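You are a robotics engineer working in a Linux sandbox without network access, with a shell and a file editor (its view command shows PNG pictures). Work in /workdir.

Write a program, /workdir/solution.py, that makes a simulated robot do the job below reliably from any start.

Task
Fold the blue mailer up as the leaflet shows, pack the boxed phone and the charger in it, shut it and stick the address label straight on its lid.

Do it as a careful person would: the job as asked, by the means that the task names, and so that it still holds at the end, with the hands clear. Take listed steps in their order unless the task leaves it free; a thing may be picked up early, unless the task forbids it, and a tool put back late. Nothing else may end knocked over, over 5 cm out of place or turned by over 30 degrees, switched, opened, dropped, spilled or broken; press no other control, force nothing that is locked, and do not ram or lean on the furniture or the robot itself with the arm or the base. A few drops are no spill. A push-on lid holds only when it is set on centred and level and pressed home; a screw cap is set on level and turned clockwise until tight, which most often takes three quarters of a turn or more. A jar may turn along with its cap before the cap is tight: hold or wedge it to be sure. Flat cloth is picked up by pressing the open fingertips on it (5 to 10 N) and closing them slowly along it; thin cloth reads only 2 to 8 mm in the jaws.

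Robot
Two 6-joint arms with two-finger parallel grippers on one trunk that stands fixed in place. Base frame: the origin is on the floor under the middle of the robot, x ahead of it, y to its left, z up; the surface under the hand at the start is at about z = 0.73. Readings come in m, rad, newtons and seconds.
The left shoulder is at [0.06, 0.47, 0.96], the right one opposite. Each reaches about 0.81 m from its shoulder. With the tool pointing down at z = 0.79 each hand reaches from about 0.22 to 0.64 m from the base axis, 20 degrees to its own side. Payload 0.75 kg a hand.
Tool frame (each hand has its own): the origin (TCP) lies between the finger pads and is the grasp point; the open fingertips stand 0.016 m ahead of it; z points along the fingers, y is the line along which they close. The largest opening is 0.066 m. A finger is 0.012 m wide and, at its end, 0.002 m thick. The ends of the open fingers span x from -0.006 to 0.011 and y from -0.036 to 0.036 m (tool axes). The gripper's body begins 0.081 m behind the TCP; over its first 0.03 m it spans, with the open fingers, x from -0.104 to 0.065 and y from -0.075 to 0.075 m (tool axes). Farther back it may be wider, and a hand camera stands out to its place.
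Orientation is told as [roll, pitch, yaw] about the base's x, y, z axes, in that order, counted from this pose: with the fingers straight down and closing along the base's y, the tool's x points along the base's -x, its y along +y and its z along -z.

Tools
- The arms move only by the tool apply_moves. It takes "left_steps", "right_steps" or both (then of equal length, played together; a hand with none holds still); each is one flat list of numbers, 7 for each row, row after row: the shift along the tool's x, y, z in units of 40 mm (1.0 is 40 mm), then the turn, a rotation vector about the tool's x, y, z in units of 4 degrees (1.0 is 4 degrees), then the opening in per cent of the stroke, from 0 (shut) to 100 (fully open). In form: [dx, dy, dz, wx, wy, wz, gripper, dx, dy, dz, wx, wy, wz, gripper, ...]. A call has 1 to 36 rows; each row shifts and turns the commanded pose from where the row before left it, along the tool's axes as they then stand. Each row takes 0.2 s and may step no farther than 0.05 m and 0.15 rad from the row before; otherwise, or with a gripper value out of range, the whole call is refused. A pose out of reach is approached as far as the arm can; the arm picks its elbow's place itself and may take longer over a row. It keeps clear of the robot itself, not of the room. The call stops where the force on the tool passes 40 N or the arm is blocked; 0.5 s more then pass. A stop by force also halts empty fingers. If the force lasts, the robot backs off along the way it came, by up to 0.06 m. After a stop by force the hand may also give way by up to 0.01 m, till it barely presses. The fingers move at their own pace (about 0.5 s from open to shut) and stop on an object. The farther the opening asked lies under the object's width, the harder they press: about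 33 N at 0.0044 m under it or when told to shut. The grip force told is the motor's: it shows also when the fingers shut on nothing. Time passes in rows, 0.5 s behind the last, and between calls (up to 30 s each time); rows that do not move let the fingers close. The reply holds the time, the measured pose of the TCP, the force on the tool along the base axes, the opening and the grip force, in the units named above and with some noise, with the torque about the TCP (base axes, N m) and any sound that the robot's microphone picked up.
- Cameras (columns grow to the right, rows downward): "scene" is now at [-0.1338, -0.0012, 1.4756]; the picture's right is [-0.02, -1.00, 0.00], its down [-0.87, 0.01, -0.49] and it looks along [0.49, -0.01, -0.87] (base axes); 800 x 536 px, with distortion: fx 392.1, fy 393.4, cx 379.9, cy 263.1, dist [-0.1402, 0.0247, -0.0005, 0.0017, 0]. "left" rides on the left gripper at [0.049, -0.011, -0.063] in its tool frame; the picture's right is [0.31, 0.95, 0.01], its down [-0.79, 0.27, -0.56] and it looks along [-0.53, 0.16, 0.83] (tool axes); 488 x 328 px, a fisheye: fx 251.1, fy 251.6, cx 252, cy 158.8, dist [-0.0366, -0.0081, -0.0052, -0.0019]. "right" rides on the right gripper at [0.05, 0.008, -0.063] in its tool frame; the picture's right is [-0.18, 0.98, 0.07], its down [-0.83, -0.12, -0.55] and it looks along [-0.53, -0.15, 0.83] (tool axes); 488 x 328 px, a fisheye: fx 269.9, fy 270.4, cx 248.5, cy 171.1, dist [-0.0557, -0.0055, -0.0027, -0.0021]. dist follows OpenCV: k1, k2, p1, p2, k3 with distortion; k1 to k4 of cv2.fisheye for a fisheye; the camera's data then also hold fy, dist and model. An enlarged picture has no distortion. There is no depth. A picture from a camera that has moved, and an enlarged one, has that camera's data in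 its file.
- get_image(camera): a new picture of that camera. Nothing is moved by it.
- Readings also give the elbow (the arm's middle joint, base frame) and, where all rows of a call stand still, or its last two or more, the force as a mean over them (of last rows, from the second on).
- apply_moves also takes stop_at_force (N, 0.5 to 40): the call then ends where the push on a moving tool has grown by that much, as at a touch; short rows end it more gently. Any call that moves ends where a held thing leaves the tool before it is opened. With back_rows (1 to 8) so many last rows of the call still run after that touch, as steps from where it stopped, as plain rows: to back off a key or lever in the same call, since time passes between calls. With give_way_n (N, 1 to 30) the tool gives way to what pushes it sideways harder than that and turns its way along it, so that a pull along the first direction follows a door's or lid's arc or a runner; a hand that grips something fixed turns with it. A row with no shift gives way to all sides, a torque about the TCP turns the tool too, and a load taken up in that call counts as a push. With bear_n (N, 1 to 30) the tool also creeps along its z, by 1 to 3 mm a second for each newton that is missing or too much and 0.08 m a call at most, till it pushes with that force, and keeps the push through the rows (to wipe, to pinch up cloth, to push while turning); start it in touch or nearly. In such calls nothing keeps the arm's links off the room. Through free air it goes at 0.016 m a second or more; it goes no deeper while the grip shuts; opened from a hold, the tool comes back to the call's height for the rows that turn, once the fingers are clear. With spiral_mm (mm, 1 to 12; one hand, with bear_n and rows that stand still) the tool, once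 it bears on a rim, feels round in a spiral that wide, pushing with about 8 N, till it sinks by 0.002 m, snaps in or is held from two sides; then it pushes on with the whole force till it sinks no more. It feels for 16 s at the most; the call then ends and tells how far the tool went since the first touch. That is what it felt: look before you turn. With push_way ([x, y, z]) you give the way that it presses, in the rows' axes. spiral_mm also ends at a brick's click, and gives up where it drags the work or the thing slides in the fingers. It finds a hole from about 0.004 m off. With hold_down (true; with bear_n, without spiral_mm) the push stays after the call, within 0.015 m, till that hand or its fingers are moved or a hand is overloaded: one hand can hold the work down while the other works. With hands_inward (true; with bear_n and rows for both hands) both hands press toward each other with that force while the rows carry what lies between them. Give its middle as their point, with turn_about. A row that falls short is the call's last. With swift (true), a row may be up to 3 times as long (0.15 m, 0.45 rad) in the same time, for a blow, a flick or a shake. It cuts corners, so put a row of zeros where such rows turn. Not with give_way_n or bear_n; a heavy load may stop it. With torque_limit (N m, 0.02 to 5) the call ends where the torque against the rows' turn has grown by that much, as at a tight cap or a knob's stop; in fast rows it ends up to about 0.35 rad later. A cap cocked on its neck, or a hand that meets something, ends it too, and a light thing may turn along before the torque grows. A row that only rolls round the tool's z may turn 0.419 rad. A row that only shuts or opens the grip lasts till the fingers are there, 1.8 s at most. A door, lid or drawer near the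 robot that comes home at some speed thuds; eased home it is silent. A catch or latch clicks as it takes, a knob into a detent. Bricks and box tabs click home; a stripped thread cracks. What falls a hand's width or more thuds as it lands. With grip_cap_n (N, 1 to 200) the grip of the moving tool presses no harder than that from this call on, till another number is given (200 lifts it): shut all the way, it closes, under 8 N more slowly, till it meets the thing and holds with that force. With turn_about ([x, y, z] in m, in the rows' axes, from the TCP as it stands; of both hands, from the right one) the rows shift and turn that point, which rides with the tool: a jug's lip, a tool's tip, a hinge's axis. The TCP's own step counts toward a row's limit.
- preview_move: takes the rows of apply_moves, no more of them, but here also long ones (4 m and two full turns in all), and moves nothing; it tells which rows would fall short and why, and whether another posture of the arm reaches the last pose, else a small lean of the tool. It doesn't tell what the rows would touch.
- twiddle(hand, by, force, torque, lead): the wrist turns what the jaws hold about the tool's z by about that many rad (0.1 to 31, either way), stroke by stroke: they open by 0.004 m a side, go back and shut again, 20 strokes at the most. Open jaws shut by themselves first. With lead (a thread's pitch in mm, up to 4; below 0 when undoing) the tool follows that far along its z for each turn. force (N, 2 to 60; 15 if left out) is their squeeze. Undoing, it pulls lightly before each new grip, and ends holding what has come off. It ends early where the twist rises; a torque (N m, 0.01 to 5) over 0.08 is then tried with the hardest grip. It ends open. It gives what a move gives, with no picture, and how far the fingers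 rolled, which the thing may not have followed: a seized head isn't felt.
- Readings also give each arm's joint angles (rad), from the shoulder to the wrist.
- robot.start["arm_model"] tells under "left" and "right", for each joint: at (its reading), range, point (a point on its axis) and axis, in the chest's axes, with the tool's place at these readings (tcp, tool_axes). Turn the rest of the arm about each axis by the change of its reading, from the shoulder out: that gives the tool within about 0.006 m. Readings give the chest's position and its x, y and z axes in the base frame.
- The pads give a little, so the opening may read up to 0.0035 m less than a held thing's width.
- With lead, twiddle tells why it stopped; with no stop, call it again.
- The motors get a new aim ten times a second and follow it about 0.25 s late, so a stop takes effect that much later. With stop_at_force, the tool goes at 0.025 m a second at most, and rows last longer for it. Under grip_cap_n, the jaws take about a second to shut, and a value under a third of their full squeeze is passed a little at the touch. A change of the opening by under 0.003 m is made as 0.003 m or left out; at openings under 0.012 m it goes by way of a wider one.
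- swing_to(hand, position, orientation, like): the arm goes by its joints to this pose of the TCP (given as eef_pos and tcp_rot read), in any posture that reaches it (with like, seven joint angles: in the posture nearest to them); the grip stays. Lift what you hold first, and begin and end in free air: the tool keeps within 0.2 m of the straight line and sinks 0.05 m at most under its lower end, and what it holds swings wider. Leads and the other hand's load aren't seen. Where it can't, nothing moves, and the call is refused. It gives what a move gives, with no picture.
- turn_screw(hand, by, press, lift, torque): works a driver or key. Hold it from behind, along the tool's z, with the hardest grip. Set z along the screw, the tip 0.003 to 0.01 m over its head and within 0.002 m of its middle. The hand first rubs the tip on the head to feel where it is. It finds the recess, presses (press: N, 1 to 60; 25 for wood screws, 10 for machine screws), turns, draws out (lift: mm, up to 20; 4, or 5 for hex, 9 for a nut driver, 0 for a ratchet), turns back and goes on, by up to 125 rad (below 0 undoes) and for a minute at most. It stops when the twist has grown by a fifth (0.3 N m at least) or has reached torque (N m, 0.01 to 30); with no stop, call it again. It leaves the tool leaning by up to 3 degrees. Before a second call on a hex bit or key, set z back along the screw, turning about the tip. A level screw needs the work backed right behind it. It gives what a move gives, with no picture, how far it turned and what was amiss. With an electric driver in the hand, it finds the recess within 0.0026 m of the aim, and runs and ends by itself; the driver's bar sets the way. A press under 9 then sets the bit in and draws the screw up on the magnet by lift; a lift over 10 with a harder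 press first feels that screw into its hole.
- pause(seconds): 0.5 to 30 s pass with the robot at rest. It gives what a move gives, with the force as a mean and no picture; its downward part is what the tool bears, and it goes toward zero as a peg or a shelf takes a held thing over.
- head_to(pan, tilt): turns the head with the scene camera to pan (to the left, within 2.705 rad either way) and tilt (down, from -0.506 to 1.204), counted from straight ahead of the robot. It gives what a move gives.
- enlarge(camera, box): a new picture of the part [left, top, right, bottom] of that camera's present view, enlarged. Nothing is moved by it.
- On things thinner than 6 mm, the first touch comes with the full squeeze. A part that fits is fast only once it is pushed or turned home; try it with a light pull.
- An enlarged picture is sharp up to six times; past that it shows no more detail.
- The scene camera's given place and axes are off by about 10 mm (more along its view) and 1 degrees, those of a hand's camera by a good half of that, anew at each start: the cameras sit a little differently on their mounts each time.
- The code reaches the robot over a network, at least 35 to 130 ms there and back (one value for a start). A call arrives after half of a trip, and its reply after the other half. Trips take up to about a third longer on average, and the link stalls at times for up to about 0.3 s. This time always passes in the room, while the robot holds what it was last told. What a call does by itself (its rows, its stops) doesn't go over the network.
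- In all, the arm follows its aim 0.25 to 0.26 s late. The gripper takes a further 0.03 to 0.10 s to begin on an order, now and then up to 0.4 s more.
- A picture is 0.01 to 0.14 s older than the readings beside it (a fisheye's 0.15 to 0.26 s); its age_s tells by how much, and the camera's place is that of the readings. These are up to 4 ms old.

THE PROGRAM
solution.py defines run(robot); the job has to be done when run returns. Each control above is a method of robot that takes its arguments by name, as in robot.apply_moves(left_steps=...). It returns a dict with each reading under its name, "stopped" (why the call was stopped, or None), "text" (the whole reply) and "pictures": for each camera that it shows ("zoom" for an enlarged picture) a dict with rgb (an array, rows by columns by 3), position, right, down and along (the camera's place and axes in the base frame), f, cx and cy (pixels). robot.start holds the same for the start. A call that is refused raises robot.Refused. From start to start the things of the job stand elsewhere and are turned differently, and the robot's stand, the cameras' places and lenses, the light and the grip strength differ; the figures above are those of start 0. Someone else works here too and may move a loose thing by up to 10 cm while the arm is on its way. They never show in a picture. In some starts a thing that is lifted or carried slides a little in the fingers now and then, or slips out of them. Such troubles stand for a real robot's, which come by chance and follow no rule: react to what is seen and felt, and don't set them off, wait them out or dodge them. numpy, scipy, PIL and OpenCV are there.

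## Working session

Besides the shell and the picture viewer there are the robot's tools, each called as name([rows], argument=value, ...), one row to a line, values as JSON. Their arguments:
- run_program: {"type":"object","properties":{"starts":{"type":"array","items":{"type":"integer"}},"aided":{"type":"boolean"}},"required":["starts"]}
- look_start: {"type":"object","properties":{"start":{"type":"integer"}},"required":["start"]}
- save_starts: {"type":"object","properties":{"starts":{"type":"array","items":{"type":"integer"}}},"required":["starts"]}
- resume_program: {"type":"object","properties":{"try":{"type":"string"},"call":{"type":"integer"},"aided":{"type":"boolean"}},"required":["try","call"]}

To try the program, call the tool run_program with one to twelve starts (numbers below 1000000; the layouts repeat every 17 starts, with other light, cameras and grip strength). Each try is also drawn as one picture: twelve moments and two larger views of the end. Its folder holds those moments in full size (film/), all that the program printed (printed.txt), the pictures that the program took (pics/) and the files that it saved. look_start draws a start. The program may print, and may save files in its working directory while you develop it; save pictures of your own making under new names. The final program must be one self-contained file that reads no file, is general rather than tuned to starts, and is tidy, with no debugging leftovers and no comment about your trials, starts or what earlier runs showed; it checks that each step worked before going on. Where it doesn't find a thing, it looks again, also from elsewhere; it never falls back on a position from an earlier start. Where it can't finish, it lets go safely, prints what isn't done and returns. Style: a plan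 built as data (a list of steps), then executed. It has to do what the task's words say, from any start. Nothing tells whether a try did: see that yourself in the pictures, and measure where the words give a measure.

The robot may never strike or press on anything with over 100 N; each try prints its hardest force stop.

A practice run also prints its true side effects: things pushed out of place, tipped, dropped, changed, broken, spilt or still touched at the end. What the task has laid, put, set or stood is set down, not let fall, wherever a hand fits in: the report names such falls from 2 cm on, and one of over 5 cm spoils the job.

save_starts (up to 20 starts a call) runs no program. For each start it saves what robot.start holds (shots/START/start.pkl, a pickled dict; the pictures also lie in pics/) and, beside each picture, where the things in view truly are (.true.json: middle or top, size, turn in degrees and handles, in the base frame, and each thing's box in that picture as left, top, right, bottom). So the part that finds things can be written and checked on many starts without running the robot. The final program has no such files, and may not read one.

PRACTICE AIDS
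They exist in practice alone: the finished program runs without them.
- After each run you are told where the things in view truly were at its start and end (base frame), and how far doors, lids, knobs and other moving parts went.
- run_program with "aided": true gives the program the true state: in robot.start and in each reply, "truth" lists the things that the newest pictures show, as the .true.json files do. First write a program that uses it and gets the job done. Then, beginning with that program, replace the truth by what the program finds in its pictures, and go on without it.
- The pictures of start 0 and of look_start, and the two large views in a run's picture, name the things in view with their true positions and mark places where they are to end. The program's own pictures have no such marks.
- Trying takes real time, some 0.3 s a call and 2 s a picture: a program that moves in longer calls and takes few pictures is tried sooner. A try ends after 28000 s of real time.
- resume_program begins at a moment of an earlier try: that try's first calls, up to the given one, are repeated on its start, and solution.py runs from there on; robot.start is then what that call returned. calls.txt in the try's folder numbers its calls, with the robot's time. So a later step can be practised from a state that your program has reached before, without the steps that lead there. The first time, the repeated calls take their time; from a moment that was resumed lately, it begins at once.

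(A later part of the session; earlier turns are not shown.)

View /workdir/pics/m.png

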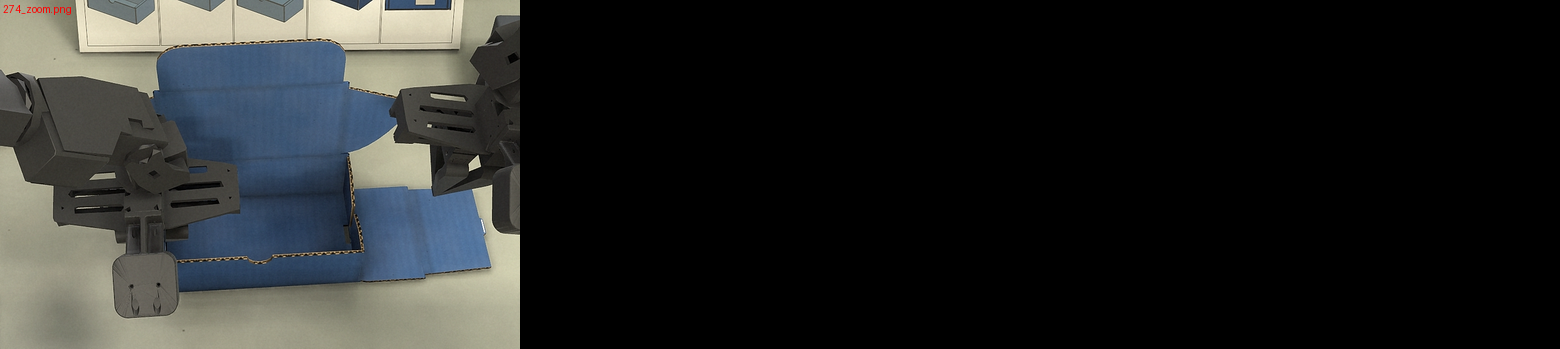

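```bash
cd /workdir; wc -l src/* exp/*; cat src/a_base.py src/b_cam.py src/c_arms.py
```

```text
  121 src/a_base.py
   61 src/b_cam.py
  186 src/c_arms.py
  146 src/d_blank.py
   42 src/e_panels.py
  124 src/g_job.py
   44 exp/blank.py
   16 exp/cal.py
  101 exp/dev.py
   31 exp/e1.py
   21 exp/e10.py
   23 exp/e11.py
   21 exp/e12.py
   20 exp/e13.py
   19 exp/e14.py
   13 exp/e15.py
   17 exp/e16.py
   34 exp/e17.py
   33 exp/e18.py
   32 exp/e19.py
   29 exp/e2.py
   11 exp/e20.py
    8 exp/e21.py
   12 exp/e22.py
   10 exp/e23.py
   20 exp/e24.py
   31 exp/e3.py
   30 exp/e4.py
   32 exp/e5.py
   18 exp/e6.py
   35 exp/e7.py
   23 exp/e8.py
   27 exp/e9.py
   25 exp/geo.py
   28 exp/raw.py
   72 exp/s1.py
 1516 total
import numpy as np
import cv2
from scipy.optimize import least_squares
from scipy.spatial.transform import Rotation

HANDS = ("left", "right")
SIDE = {"left": 1.0, "right": -1.0}
DOWN = np.diag([-1.0, 1.0, -1.0])
EX, EY, EZ = np.eye(3)
TIP = 0.016
STROKE = 0.066


def unit(v):
    v = np.asarray(v, float)
    return v / np.linalg.norm(v)


def wrap(angle):
    return (angle + np.pi) % (2 * np.pi) - np.pi


def rotv(v):
    return cv2.Rodrigues(np.asarray(v, float))[0]


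def turn(axis, degrees):
    return rotv(unit(axis) * np.radians(degrees))


def logv(R):
    return Rotation.from_matrix(R).as_rotvec()


def pose(R=np.eye(3), p=(0, 0, 0)):
    T = np.eye(4)
    T[:3, :3], T[:3, 3] = R, p
    return T


def inv(T):
    return pose(T[:3, :3].T, -T[:3, :3].T @ T[:3, 3])


def apply(T, points):
    return np.asarray(points, float) @ T[:3, :3].T + T[:3, 3]


def twist(x):
    return pose(rotv(x[3:6]), x[:3])


def blend(A, B, s):
    return pose(A[:3, :3] @ rotv(s * logv(A[:3, :3].T @ B[:3, :3])), A[:3, 3] + s * (B[:3, 3] - A[:3, 3]))


def rot_y(a):
    c, s = np.cos(a), np.sin(a)
    return np.array([[c, 0, s], [0, 1, 0], [-s, 0, c]])


def rot_z(a):
    c, s = np.cos(a), np.sin(a)
    return np.array([[c, -s, 0], [s, c, 0], [0, 0, 1]])


UPPER = np.array([0.0596, 0.0, 0.3])
FORE, HAND_LENGTH = 0.3, 0.1997
LIMITS = np.array([[-3.05, 3.05], [-1.81, 1.22], [0.035, 3.1], [-3.05, 3.05], [0.2, 2.19], [-3.05, 3.05]])


def shoulder(hand):
    return np.array([0.06, 0.47 * SIDE[hand], 0.96])


def forward(hand, q):
    """Pose of the TCP, and each joint's point and axis."""
    s = SIDE[hand]
    R1 = rot_z(-s * q[0])
    R2 = R1 @ rot_y(q[1])
    R3 = R2 @ rot_y(q[2])
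    R4 = R3 @ rot_z(-s * q[3])
    R5 = R4 @ rot_y(q[4])
    R6 = R5 @ rot_z(-s * q[5])
    base = shoulder(hand)
    elbow = base + R2 @ UPPER
    wrist = elbow + R3[:, 2] * FORE
    points = np.array([base, base, elbow, wrist, wrist, wrist])
    axes = np.array([-s * EZ, R1[:, 1], R1[:, 1], -s * R3[:, 2], R4[:, 1], -s * R5[:, 2]])
    return pose(R6, wrist + R6[:, 2] * HAND_LENGTH), points, axes


def inverse(hand, T):
    """Joint angles for a TCP pose, with the elbow up and the wrist bent down; None if out of reach."""
    s = SIDE[hand]
    w = T[:3, 3] - T[:3, 2] * HAND_LENGTH - shoulder(hand)
    a, d = np.linalg.norm(UPPER), np.linalg.norm(w)
    if d > a + FORE - 1e-4:
        return None
    bend = np.arctan2(UPPER[0], UPPER[2])
    azimuth = np.arctan2(w[1], w[0])
    q1 = np.arctan2(np.hypot(w[0], w[1]), w[2]) - np.arccos((a * a + d * d - FORE ** 2) / (2 * a * d)) - bend
    q2 = np.pi - np.arccos((a * a + FORE ** 2 - d * d) / (2 * a * FORE)) + bend
    M = (rot_z(azimuth) @ rot_y(q1 + q2)).T @ T[:3, :3]
    return np.array([-s * azimuth, q1, q2, -s * np.arctan2(M[1, 2], M[0, 2]),
                     np.arccos(np.clip(M[2, 2], -1, 1)), -s * np.arctan2(M[2, 1], -M[2, 0])])


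def read_pose(reply, hand):
    return pose(Rotation.from_euler("xyz", reply[hand + "_tcp_rot"]).as_matrix() @ DOWN, reply[hand + "_eef_pos"])


def read_joints(reply, hand):
    return np.delete(reply[hand + "_joint angles"], 2)


def aim(z, x):
    """Tool axes with the fingers along z and the tool's x as near to x as can be."""
    z = unit(z)
    y = unit(np.cross(z, x))
    return np.column_stack([np.cross(y, z), y, z])


class View:
    """One picture with its lens; T is the camera's pose (right, down, along)."""

    def __init__(self, picture):
        self.rgb = np.asarray(picture["rgb"], np.float32)
        axes = np.column_stack([picture[k] for k in ("right", "down", "along")])
        self.T = pose(Rotation.from_matrix(axes).as_matrix(), picture["position"])
        self.f = np.array([picture["f"], picture.get("fy") or picture["f"]], float)
        self.c = np.array([picture["cx"], picture["cy"]], float)
        self.fisheye = picture.get("model") == "fisheye"
        self.k = np.zeros(5) if picture.get("dist") is None else np.asarray(picture["dist"], float)
        self.size = np.array(self.rgb.shape[1::-1])

    def project(self, points, T=None):
        P = apply(inv(self.T if T is None else T), points)
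        k = self.k
        if self.fisheye:
            r = np.hypot(P[..., 0], P[..., 1]) + 1e-12
            t = np.minimum(np.arctan2(r, P[..., 2]), 1.3)
            scale = t * (1 + t ** 2 * (k[0] + t ** 2 * (k[1] + t ** 2 * (k[2] + t ** 2 * k[3])))) / r
            return P[..., :2] * (scale * np.where(t < 1.3, 1, 3))[..., None] * self.f + self.c
        x, y = np.moveaxis(P[..., :2] / np.maximum(P[..., 2:], 1e-3), -1, 0)
        r2 = np.minimum(x * x + y * y, 2.5)
        g = 1 + r2 * (k[0] + r2 * (k[1] + r2 * k[4]))
        return np.stack([x * g + 2 * k[2] * x * y + k[3] * (r2 + 2 * x * x),
                         y * g + 2 * k[3] * x * y + k[2] * (r2 + 2 * y * y)], -1) * self.f + self.c

    def rays(self, pixels):
        """Unit rays in the camera's own axes."""
        K = np.array([[self.f[0], 0, self.c[0]], [0, self.f[1], self.c[1]], [0, 0, 1]])
        pixels = np.asarray(pixels, float).reshape(-1, 1, 2)
        if self.fisheye:
            flat = cv2.fisheye.undistortPoints(pixels, K, self.k)
        else:
            flat = cv2.undistortPointsIter(pixels, K, self.k, None, None, (cv2.TERM_CRITERIA_COUNT, 20, 0))
        rays = np.column_stack([flat[:, 0], np.ones(len(flat))])
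        return rays / np.linalg.norm(rays, axis=1, keepdims=True)

    def on_plane(self, pixels, z, T=None):
        T = self.T if T is None else T
        rays = self.rays(pixels) @ T[:3, :3].T
        return T[:3, 3] + rays * ((z - T[2, 3]) / np.minimum(rays[:, 2:], -0.02))

    def inside(self, pixels, margin=3):
        return ((pixels >= margin) & (pixels <= self.size - 1 - margin)).all(-1)


def sample(image, pixels):
    pixels = np.asarray(pixels, np.float32)
    return cv2.remap(image, pixels[..., 0], pixels[..., 1], cv2.INTER_LINEAR, borderMode=cv2.BORDER_REPLICATE)


def blueness(rgb):
    return np.minimum(rgb[..., 2] - 0.5 * (rgb[..., 0] + rgb[..., 1]), 3.0 * (rgb[..., 2] - rgb[..., 1]))


def blue_mask(rgb):
    rgb = cv2.GaussianBlur(rgb, (0, 0), 1.0)
    return blueness(rgb) > 0.24 * rgb[..., 2] + 6


class Trouble(Exception):
    pass


def gravity_load(hand, q):
    T, points, axes = forward(hand, q)
    load = np.zeros(6)
    for mass, centre, n in ((0.8, 0.4 * points[1] + 0.6 * points[2], 2), (0.9, 0.4 * points[2] + 0.6 * points[3], 3),
                            (0.8, points[3] + 0.08 * T[:3, 2], 6)):
        arm = centre - points[:n]
        load[:n] += 9.81 * mass * (arm[:, 0] * axes[:n, 1] - arm[:, 1] * axes[:n, 0])
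    return load


class Aim:
    """A true pose of the TCP, and the force (base axes) that the hand is to exert at a point of the tool."""

    def __init__(self, T, force=(0, 0, 0), at=(0, 0, TIP), opening=None):
        self.T, self.force, self.at, self.opening = T, np.array(force, float), np.array(at, float), opening

    def toward(self, other, s, change):
        mixed = attitude(self.T) + s * change
        R = rotv([*mixed[:2], 0]) @ rot_z(mixed[2]) @ DOWN
        point = (1 - s) * apply(self.T, other.at) + s * apply(other.T, other.at)
        return Aim(pose(R, point - R @ other.at), (1 - s) * self.force + s * other.force, other.at)


def attitude(T):
    """The hand's lean, as a level rotation vector, and its spin."""
    axis = np.cross(-EZ, T[:3, 2])
    tilt = axis / (np.linalg.norm(axis) + 1e-12) * np.arccos(np.clip(-T[2, 2], -1, 1))
    return np.array([*tilt[:2], yaw_of(rotv(-tilt) @ T[:3, :3] @ DOWN)])


class Arm:
    """What is known of one arm: its command, the errors of its encoders and camera, and its lag."""

    LAG = np.array([[0.7, -3, 0, -1.2], [-1, -9.3, 3.2, -1.4], [-2.2, -5.5, 2.3, -1],
                    [-0.8, -3.5, 6, -1.2], [-1, -5.5, -2, -2], [1, -4, 0, 0]]) / 1000
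    LAG_SPREAD = np.array([[1, 1.5, 0.01, 0.01], [3, 4, 0.6, 0.5], [3, 3, 0.8, 0.6],
                           [1.5, 2, 3, 1], [1.5, 2, 3, 1], [1.5, 2, 0.01, 0.01]]) / 1000

    STIFFNESS = np.array([160.0, 190.0, 400.0, 64.0, 128.0, 20.0])

    def __init__(self, hand):
        self.hand = hand
        self.strain = np.zeros(6)
        self.offsets = np.zeros(6)
        self.mount = np.zeros(6)
        self.way = np.zeros(6)
        self.lag = self.LAG.copy()
        self.lags_seen = []
        self.opening = STROKE
        self.command = self.goal = self.q = None

    def lag_terms(self, q, way):
        load = gravity_load(self.hand, q)
        return np.column_stack([np.ones(6), way, load, way * np.abs(load - 0.8 * self.strain * self.STIFFNESS)])

    def learn_lag(self, reply):
        q = inverse(self.hand, read_pose(reply, self.hand))
        asked = inverse(self.hand, self.command)
        if q is None or asked is None or abs(q[4]) < 0.3:
            return
        self.lags_seen.append((self.lag_terms(self.q, self.way), q - asked))
        terms, seen = (np.array(x) for x in zip(*self.lags_seen))
        for j in range(6):
            weight = (np.abs(terms[:, j, 1]) > 0.99) / 0.003
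            A = np.vstack([terms[:, j] * weight[:, None], np.diag(1 / self.LAG_SPREAD[j])])
            b = np.concatenate([seen[:, j] * weight, self.LAG[j] / self.LAG_SPREAD[j]])
            self.lag[j] = np.linalg.lstsq(A, b, rcond=None)[0]

    def turn_to(self, T):
        """The change of attitude that leads to T within the range of the wrist."""
        change = attitude(T) - attitude(self.goal.T)
        q = inverse(self.hand, T)
        roll = 0 if q is None else SIDE[self.hand] * (q[5] - self.q[5])
        change[2] = roll + wrap(change[2] - roll)
        return change

    def command_for(self, goal):
        """Advance to this aim and give the pose that has to be commanded for it."""
        q = inverse(self.hand, goal.T)
        if q is None or (q - self.offsets < LIMITS[:, 0]).any() or (q - self.offsets > LIMITS[:, 1]).any():
            raise Trouble(f"the {self.hand} hand can't reach {np.round(goal.T[:3, 3] * 1000)} {q}")
        _, points, axes = forward(self.hand, q)
        strain = (np.cross(apply(goal.T, goal.at) - points, goal.force) * axes).sum(1) / self.STIFFNESS
        self.way = np.clip(self.way + (q + strain - self.q - self.strain) / 0.002, -1, 1)
        self.q, self.goal, self.strain = q, goal, strain
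        return forward(self.hand, q + strain - self.offsets - (self.lag_terms(q, self.way) * self.lag).sum(1))[0]


class Body:
    """Moves the hands along true poses and takes pictures with true camera poses."""

    def __init__(self, robot):
        self.robot = robot
        self.reply = robot.start
        self.arms = {hand: Arm(hand) for hand in HANDS}
        self.head_error = np.zeros(6)
        self.sounds = []

    def call(self, name, **arguments):
        self.reply = getattr(self.robot, name)(**arguments)
        return self.reply

    def joints(self, hand):
        coarse = read_joints(self.reply, hand)
        fine = inverse(hand, read_pose(self.reply, hand))
        return fine if fine is not None and np.abs(fine - coarse).max() < 0.01 else coarse

    def where(self, hand):
        return forward(hand, self.joints(hand) + self.arms[hand].offsets)[0]

    def resync(self, hand):
        arm = self.arms[hand]
        arm.command = read_pose(self.reply, hand)
        arm.q, arm.goal = self.joints(hand) + arm.offsets, Aim(self.where(hand))
        arm.way, arm.strain = np.zeros(6), np.zeros(6)

    def swing(self, hand, T):
        arm = self.arms[hand]
        before = self.joints(hand) + arm.offsets
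        arm.q = inverse(hand, T)
        arm.way = np.sign(arm.q - before)
        arm.command = arm.command_for(Aim(T))
        self.call("swing_to", hand=hand, position=arm.command[:3, 3].tolist(), like=np.insert(arm.q, 2, 0).tolist(),
                  orientation=Rotation.from_matrix(arm.command[:3, :3] @ DOWN).as_euler("xyz").tolist())

    def move(self, paths, step=0.03, grip=None, rest=0, **options):
        """Follow the waypoints of one or both hands; gives the reason of a stop, or None."""
        paths = {hand: [path] if isinstance(path, Aim) else path for hand, path in paths.items()}
        arms = [self.arms[hand] for hand in paths]
        for hand, opening in (grip or {}).items():
            self.arms[hand].opening = opening
        rows = {hand: [] for hand in paths}

        for i in range(max(map(len, paths.values())) + rest):
            starts, ends = [arm.goal for arm in arms], [path[min(i, len(path) - 1)] for path in paths.values()]
            turns = [arm.turn_to(B.T) for arm, B in zip(arms, ends)]
            n = 1 + int(max(max(np.linalg.norm(apply(B.T, B.at) - apply(A.T, B.at)) / step,
                                np.linalg.norm(change) / min(0.135, 0.03 + 8 * step),
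                                np.linalg.norm(B.force - A.force) / 6) for A, B, change in zip(starts, ends, turns)))
            openings = [(arm.opening, arm.opening if B.opening is None else B.opening) for arm, B in zip(arms, ends)]
            paces = np.array([0.5] + [1] * (n - 1) + [0.5, 0.2] if n > 1 and step > 0.01 else [1] * n)
            for s in np.cumsum(paces) / paces.sum():
                for arm, (a, b) in zip(arms, openings):
                    arm.opening = np.clip(a + (b - a) * s, 0, STROKE)
                old = [arm.command for arm in arms]
                new = [arm.command_for(A.toward(B, s, change)) for arm, A, B, change in zip(arms, starts, ends, turns)]
                parts = 1 + int(max(max(np.linalg.norm(B[:3, 3] - A[:3, 3]) / 0.049,
                                        np.linalg.norm(logv(A[:3, :3].T @ B[:3, :3])) / 0.149)
                                    for A, B in zip(old, new)))
                for arm, A, B in zip(arms, old, new):
                    for part in range(1, parts + 1):
                        D = inv(arm.command) @ blend(A, B, part / parts)
                        arm.command = blend(A, B, part / parts)
                        rows[arm.hand].append([*D[:3, 3] / 0.04, *np.degrees(logv(D[:3, :3])) / 4,
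                                               100 * arm.opening / STROKE])
        for first in range(0, len(rows[arms[0].hand]), 36):
            steps = {hand + "_steps": np.ravel(rows[hand][first:first + 36]).tolist() for hand in rows}
            stopped = self.call("apply_moves", **steps, **options)["stopped"]
            if stopped:
                for hand in paths:
                    self.resync(hand)
                return stopped
        return None

    def look(self, camera, box=None):
        if box is None:
            view = View(self.robot.get_image(camera=camera)["pictures"][camera])
        else:
            view = View(self.robot.enlarge(camera=camera, box=[int(v) for v in box])["pictures"]["zoom"])
        view.camera, view.told = camera, view.T
        if camera in HANDS:
            view.q, view.told = self.joints(camera), inv(read_pose(self.reply, camera)) @ view.T
        view.T = self.camera_pose(view)
        return view

    def camera_pose(self, view):
        if view.camera == "scene":
            return view.told @ twist(self.head_error)
        arm = self.arms[view.camera]
        return forward(view.camera, view.q + arm.offsets)[0] @ view.told @ twist(arm.mount)
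```

```bash
cd /workdir; cat src/d_blank.py src/e_panels.py src/g_job.py
```

```text
from scipy import ndimage
CARD = 0.003
HALF_OUTLINE = np.array([
    (-99, 0), (-100.5, 5.5), (-104.5, 9.5), (-110, 11), (-110, 90), (-108.3, 90), (-106.8, 112.3), (-92.1, 136.8),
    (-58, 136.8), (-54.7, 133), (-54.7, 91), (-53, 91), (-53, 152.3), (-49.2, 152.3), (-49, 159), (-45.9, 215.1),
    (-11, 215.1), (11, 215.1), (45.9, 215.1), (49, 159), (49.2, 152.3), (53, 152.3), (53, 91), (54.7, 91), (54.7, 133),
    (58, 136.8), (92.1, 136.8), (106.8, 112.3), (108.3, 90), (110, 90), (110, 82.5), (111.5, 82.5), (115.3, 94.6),
    (121.4, 105.4), (131.2, 115.3), (142.5, 124.3), (155.5, 131.8), (185.5, 131.8), (203.2, 82.9), (209.5, 82.9),
    (209.5, 77.7), (241.5, 77.7), (249.6, 75.5), (256.4, 70.6), (261, 63.5), (262.6, 56), (262.6, 0)]) / 1000
OUTLINE = np.vstack([HALF_OUTLINE, HALF_OUTLINE[-2:0:-1] * [1, -1]])


def outline_samples():
    points, along = [], []
    for a, b in zip(OUTLINE, np.roll(OUTLINE, -1, 0)):
        length, (x, y) = np.linalg.norm(b - a), np.abs(a + b) / 2
        if length < 0.006 or x < 0.002 or (0.052 < x < 0.056 and y < 0.125):
            continue
        n = max(1, int((length - 0.003) / 0.004))
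        for s in 0.0015 + (np.arange(n) + 0.5) / n * (length - 0.003):
            points.append([*a + (b - a) * s / length, CARD])
            along.append([*(b - a) / length, 0])
    return np.array(points), np.array(along), np.cross(EZ, along)


RIM, RIM_ALONG, RIM_OUT = outline_samples()


def outline_distance_map():
    filled = cv2.fillPoly(np.zeros((1000, 1000), np.uint8), [np.round(OUTLINE * 1000 + 500).astype(np.int32)], 1)
    filled = cv2.morphologyEx(filled, cv2.MORPH_CLOSE, np.ones((3, 3), np.uint8))
    return (ndimage.distance_transform_edt(1 - filled) - ndimage.distance_transform_edt(filled)) / 1000


OUTLINE_DISTANCE = outline_distance_map()


def flat_pose(x, y, z, yaw):
    return pose(rot_z(yaw), (x, y, z))


def yaw_of(T):
    return np.arctan2(T[1, 0], T[0, 0])


def find_blank(view, z):
    """Rough pose of the flat blank from the blue in a picture, and the share of it that was seen."""
    cell, half = 0.004, 75
    xs, ys = np.arange(-0.25, 1.05, cell), np.arange(-0.8, 0.8, cell)
    pixels = view.project(np.stack([*np.meshgrid(xs, ys), np.full((len(ys), len(xs)), z)], -1))
    blue = sample(blue_mask(view.rgb).astype(np.float32), pixels) * view.inside(pixels)
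    best = (-1, None)
    for yaw in np.radians(np.arange(-180, 180, 3)):
        corners = np.round(OUTLINE @ rot_z(yaw)[:2, :2].T / cell + half).astype(np.int32)
        shape = cv2.fillPoly(np.zeros((2 * half + 1,) * 2, np.float32), [corners], 1)
        scores = cv2.matchTemplate(blue, 2 * shape - cv2.dilate(shape, np.ones((9, 9))), cv2.TM_CCORR) / shape.sum()
        _, score, _, (i, j) = cv2.minMaxLoc(scores)
        if score > best[0]:
            best = (score, flat_pose(xs[i + half], ys[j + half], z, yaw))
    return best[1], best[0]


def rim_edges(view, T, reach):
    """Where the blank's rim really shows near where a camera at T (in the blank's frame) should see it."""
    at = view.project(RIM, T)
    tangent = view.project(RIM + 1e-4 * RIM_ALONG, T) - at
    normal = tangent[:, ::-1] * [-1, 1] / (np.linalg.norm(tangent, axis=1, keepdims=True) + 1e-12)
    normal *= np.sign((normal * (view.project(RIM + 1e-4 * RIM_OUT, T) - at)).sum(1, keepdims=True))
    steps = np.arange(-reach - 4, reach + 4.01, 0.5)
    colours = sample(view.rgb, at[:, None] + steps[:, None] * normal[:, None])
    blue = blueness(colours)
    fall = -ndimage.gaussian_filter1d(blue, 2, axis=1, order=1)
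    i, k = np.arange(len(at)), fall[:, 8:-8].argmax(1) + 8
    a, b, c = fall[i, k - 1], fall[i, k], fall[i, k + 1]
    shift = steps[k] + 0.5 * np.clip(0.5 * (a - c) / (a - 2 * b + c - 1e-9), -1, 1)
    good = (view.inside(at, 8) & (blue[i, k - 6] > 0.2 * colours[i, k - 6, 2] + 6) & (b >= np.maximum(a, c))
            & (blue[i, k + 7] < 0.5 * blue[i, k - 6]) & (colours[i, k + 8, 0] > 1.3 * colours[i, k - 6, 0] + 10))
    return RIM[good], (at + normal * shift[:, None])[good], normal[good]


def edge_errors(view, T, edges):
    points, pixels, normals = edges
    return ((view.project(points, T) - pixels) * normals).sum(1)


def match_blank(view, blank):
    """The blank's rim as this picture shows it, or None if it doesn't show enough of it."""
    T = inv(blank) @ view.T
    mask = cv2.morphologyEx(blue_mask(view.rgb).astype(np.uint8), cv2.MORPH_CLOSE, np.ones((3, 3), np.uint8))
    contours = [c[:, 0] for c in cv2.findContours(mask, cv2.RETR_EXTERNAL, cv2.CHAIN_APPROX_NONE)[0]
                if cv2.contourArea(c) > 1500]
    if not contours:
        return None
    pixels = np.vstack(contours)[::3]
    beside = cv2.dilate(view.rgb[..., 0], np.ones((9, 9), np.uint8))[pixels[:, 1], pixels[:, 0]]
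    pixels = pixels[view.inside(pixels) & (beside > 1.4 * np.median(view.rgb[..., 0][mask > 0]) + 15)]
    if len(pixels) < 40:
        return None
    rays = view.rays(pixels)
    scale = [0.01] * 3 + [0.05] * 3

    def off_outline(x):
        C = T @ twist(x)
        way = rays @ C[:3, :3].T
        far = (CARD - C[2, 3]) / np.minimum(way[:, 2], -0.05)
        hits = (C[:3, 3] + way * far[:, None]) * 1000 + 500
        off = ndimage.map_coordinates(OUTLINE_DISTANCE, [hits[:, 1], hits[:, 0]], order=1, mode="nearest")
        return np.concatenate([off / far * view.f[0] * np.sqrt(np.abs(way[:, 2])), x[:3] / 0.003, x[3:] / 0.02])

    x = np.zeros(6)
    for tolerance in (25, 10, 3, 1):
        x = least_squares(off_outline, x, loss="cauchy", f_scale=tolerance, x_scale=scale, max_nfev=25).x
    T = T @ twist(x)
    for reach in (5, 3, 2):
        edges = rim_edges(view, T, reach)
        if len(edges[0]) < 40:
            return None
        fit = least_squares(lambda x: edge_errors(view, T @ twist(x), edges), np.zeros(6), loss="cauchy",
                            f_scale=0.6, x_scale=scale, max_nfev=25)
        T = T @ twist(fit.x)
    good = np.abs(fit.fun) < 1.2
    return tuple(part[good] for part in edges) if good.mean() > 0.75 else None


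def calibrate(body, sightings, blank):
    """Fit the encoders' offsets, the cameras' seats and the blank's pose to all pictures of the blank."""
    spread = np.concatenate([np.radians([0.7, 0.5, 0.6, 2.5, 1.5, 1.5]), [0.005] * 3, np.radians([0.5] * 3)] * 2
                            + [[0.008] * 3, np.radians([0.8] * 3)])

    def take(x):
        for i, hand in enumerate(HANDS):
            body.arms[hand].offsets, body.arms[hand].mount = x[12 * i:12 * i + 6], x[12 * i + 6:12 * i + 12]
        body.head_error = x[24:30]
        return flat_pose(*x[30:])

    def errors(x):
        back = inv(take(x))
        return np.concatenate([edge_errors(view, back @ body.camera_pose(view), edges) / 2
                               for view, edges in sightings] + [x[:30] / spread])

    now = np.concatenate([part for arm in body.arms.values() for part in (arm.offsets, arm.mount)]
                         + [body.head_error, blank[:3, 3], [yaw_of(blank)]])
    fit = least_squares(errors, now, x_scale=0.01, max_nfev=15)
    return take(fit.x), 2 * np.median(np.abs(fit.fun[:-30]))


def mm(*values):
    return np.array(values, float) / 1000


def both_halves(*half):
    return [*half, *((x, -y) for x, y in half[::-1])]


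def panel_table():
    """Each panel's parent, a point and the direction of its crease, and its corners, all in the flat blank."""
    table = {
        "floor": (None, (0, 0), EX, both_halves((-51.5, 93.4), (51.5, 93.4))),
        "front": ("floor", (-51.5, 0), EY, both_halves((-99, 0), (-102.2, 7.8), (-110, 11), (-110, 90), (-51.5, 90))[1:]),
        "back": ("floor", (51.5, 0), -EY, both_halves((51.5, 90), (110, 90))),
        "lid": ("back", (110.4, 0), -EY, both_halves((110.4, 82.5), (209.5, 82.5))),
        "flap": ("lid", (209.5, 0), -EY, both_halves((209.5, 77.7), (241.5, 77.7), (249.6, 75.5), (256.4, 70.6),
                                                     (261, 63.5), (262.6, 56)))}
    ear = [(54.7, 90), (54.7, 133), (58, 136.8), (92.1, 136.8), (106.8, 112.3), (108.3, 90)]
    for side, s in SIDE.items():
        for name, parent, y, corners in (
                ("front ear", "front", 90, [(-x, y) for x, y in ear[::-1]]), ("back ear", "back", 90, ear),
                ("outer", "floor", 93.4, [(-53, 93.4), (-53, 152.3), (53, 152.3), (53, 93.4)]),
                ("top", side + " outer", 152.3, [(-49.2, 152.3), (-49, 159), (49, 159), (49.2, 152.3)]),
                ("inner", side + " top", 159, [(-49, 159), (-45.9, 215.1), (45.9, 215.1), (49, 159)]),
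                ("wing", "lid", 82, [(111.5, 82), (115.3, 94.6), (121.4, 105.4), (131.2, 115.3), (142.5, 124.3),
                                     (155.5, 131.8), (185.5, 131.8), (203.5, 82)])):
            table[f"{side} {name}"] = (parent, (0, s * y), s * EX, [(x, s * y) for x, y in corners][::int(s)])
    return {name: (parent, mm(*pivot, 1.5), axis, mm(*corners)) for name, (parent, pivot, axis, corners) in table.items()}


PANELS = panel_table()


def panel_pose(name, angles):
    """Carries points of the flat blank to where they are with the creases at these angles (degrees)."""
    parent, pivot, axis, _ = PANELS[name]
    if parent is None:
        return np.eye(4)
    R = rotv(axis * np.radians(angles.get(name, 0)))
    return panel_pose(parent, angles) @ pose(R, pivot - R @ pivot)


MIRROR = np.diag([1.0, -1.0, 1.0, 1.0])


def lean(azimuth, tilt, spin):
    """Tool axes of a hand that leans by tilt toward azimuth; spin is where its camera's side points when upright."""
    a = np.radians(azimuth)
    return turn((-np.sin(a), np.cos(a), 0), tilt) @ rot_z(np.radians(spin + 180)) @ DOWN


def tilted(back, out, spin):
    return lean(np.degrees(np.arctan2(out, back)), np.hypot(back, out), spin)


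FINGER = np.array([(2 + x * (6 + 0.36 * up), y * (2 + 0.33 * up), -up)
                   for up in range(0, 61, 2) for x in (-1, 0, 1) for y in (0, 1)])


def touching(panel, angles, spot, axes, fingers, face=-1):
    """Where a fingertip stands (mm) when it is over this spot of a panel's face and the finger just touches."""
    T = panel_pose(panel, angles)
    points = np.vstack([FINGER * [1, finger, 1] for finger in fingers]) @ axes.T @ T[:3, :3] + [*spot, 0]
    corners = np.float32(1000 * PANELS[panel][3])
    depth = max([-face * z for x, y, z in points if cv2.pointPolygonTest(corners, (x, y), False) > 0], default=0)
    return 1000 * apply(T, mm(*spot, 1.5 + face * (1.5 + depth))), -face * T[:3, 2]


class Job:
    def __init__(self, body):
        self.body = body
        self.box = None
        self.angles = {}

    def at(self, hand, tip, axes, opening=0, finger=0, force=(0, 0, 0), on=np.eye(4)):
        """An aim in the box's frame (mm), written for the left hand and mirrored for the right one."""
        point = mm(2, finger * opening / 2, 16)
        T = on @ pose(axes, mm(*tip) - axes @ point)
        force = on[:3, :3] @ force
        if hand == "right":
            T, point, force = MIRROR @ T @ MIRROR, point * [1, -1, 1], force * [1, -1, 1]
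        return Aim(self.box @ T, self.box[:3, :3] @ force, point, opening / 1000)

    def go(self, hand, *aims, step=30, **options):
        return self.body.move({hand: list(aims)}, step=step / 1000, **options)

    def both(self, *makers, step=30, **options):
        return self.body.move({hand: [make(hand) for make in makers] for hand in HANDS}, step=step / 1000, **options)

    def hold(self, hand, x, y, axes, force=26, opening=0, via=(0, 0, 60)):
        def tips(z, force=0):
            return self.at(hand, (x, y, z), axes, opening, force=(0, 0, -force))

        self.go(hand, self.at(hand, np.add((x, y, 0), via), axes, opening), tips(8))
        self.go(hand, tips(3), tips(2, force), step=4)

    def let_go(self, hand, way=(0, 0, 60)):
        T = self.body.arms[hand].goal.T
        self.go(hand, Aim(T), Aim(pose(p=self.box[:3, :3] @ (mm(*way) * [1, SIDE[hand], 1])) @ T), step=20)

    def drag(self, goal, force=10):
        def tips(z, force=0):
            return lambda hand: self.at(hand, (20, 125, z), lean(90, 5, 90), force=(0, 0, -force))

        self.both(tips(80), tips(8))
        self.both(tips(3), tips(2, force), step=4)
        paths = {}
        for hand, arm in self.body.arms.items():
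            A, T = arm.goal, goal @ inv(self.box) @ arm.goal.T
            push = A.force + 0.5 * force * unit(T[:3, 3] - A.T[:3, 3])
            paths[hand] = [Aim(A.T, push, A.at), Aim(T, push, A.at), Aim(T, A.force, A.at)]
        self.box = goal
        self.body.move(paths, step=0.008)
        self.both(tips(3), tips(80), step=20)

    def prise(self, hand, edge, azimuth, sway, spin, top, gap=5):
        """Pin the card behind a crease with one finger, and tip the panel's edge up with the other."""
        out = rot_z(np.radians(azimuth))[:, 0]
        crease, pin = np.cross(out, EZ), np.array([*edge, 0.0]) - (66 - gap) * out
        axes = turn(crease, -3) @ lean(azimuth + 90, sway, spin)

        def jaws(angle, z, force=0, span=66, shut=False):
            aim = self.at(hand, pin + z * EZ, turn(crease, angle) @ axes, span, -np.sign(axes[:, 1] @ out), (0, 0, -force))
            aim.opening *= not shut
            return aim

        span = 63 - gap
        self.go(hand, jaws(0, 60), jaws(0, 9))
        self.go(hand, jaws(0, 3), jaws(0, 2, 14), step=4)
        self.go(hand, jaws(0, 2, 14, span, True), grip={hand: 0}, grip_cap_n=7, rest=5)
        self.go(hand, jaws(0, 2, 14, span, True), jaws(top, 2, 14, span, True), step=5, grip_cap_n=13)
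        note(self, hand, 'prised', *self.watch)
        span = 1000 * self.body.reply[hand + "_grip_width"]
        self.go(hand, jaws(top, 3, 0, span, True), step=5)
        self.go(hand, jaws(top, 10), jaws(top, 20), grip={hand: STROKE}, step=10, grip_cap_n=200)
        self.go(hand, jaws(0, 70))

    def on_wing(self, hand, wing, back=0, lid=0, opening=0, off=0):
        return self.at(hand, (176, 110 + off, 1.5), lean(90, 90, 0), opening,
                       on=panel_pose("left wing", {"left wing": wing, "back": back, "lid": lid}))

    def clamp(self, hand, y=52, press=14):
        """Hold the box by its front wall."""
        def jaws(z, opening, force=0):
            return self.at(hand, (-52, y + 0.33 * (z - 22), z), lean(90, 18, 270), opening, force=(0, 0, -force))

        self.go(hand, jaws(85, 36), jaws(22, 24), step=20)
        self.go(hand, jaws(22, 8), jaws(22, 0), jaws(22, 0), jaws(22, 0), jaws(22, 0, press), step=5)

    def unclamp(self, hand):
        T = self.body.arms[hand].goal.T
        self.go(hand, Aim(T), Aim(T, opening=0.016), rest=2, step=5)
        self.go(hand, Aim(T @ pose(p=mm(0, 0, -80))), step=20)

    def on_flap(self, hand, back, lid=0, opening=0, off=0, press=0):
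        return self.at(hand, (234 + 0.18 * off, 36 + off, 1.5), turn(EZ, -10) @ lean(90, 90, 0), opening,
                       force=(-press, 0, 0), on=panel_pose("flap", {"back": back, "lid": lid}))

    def clamp_flap(self, hand, back, press=14):
        now = self.angles["back"], self.angles["lid"]
        self.go(hand, self.on_flap(hand, *now, 50, 65), self.on_flap(hand, *now, 50), step=20)
        self.go(hand, self.on_flap(hand, *now, 20), self.on_flap(hand, *now, 8), self.on_flap(hand, *now), rest=2)
        self.go(hand, self.on_flap(hand, *now, press=press), self.on_flap(hand, back, press=press), step=10)
        self.angles.update(back=back, lid=0)
```

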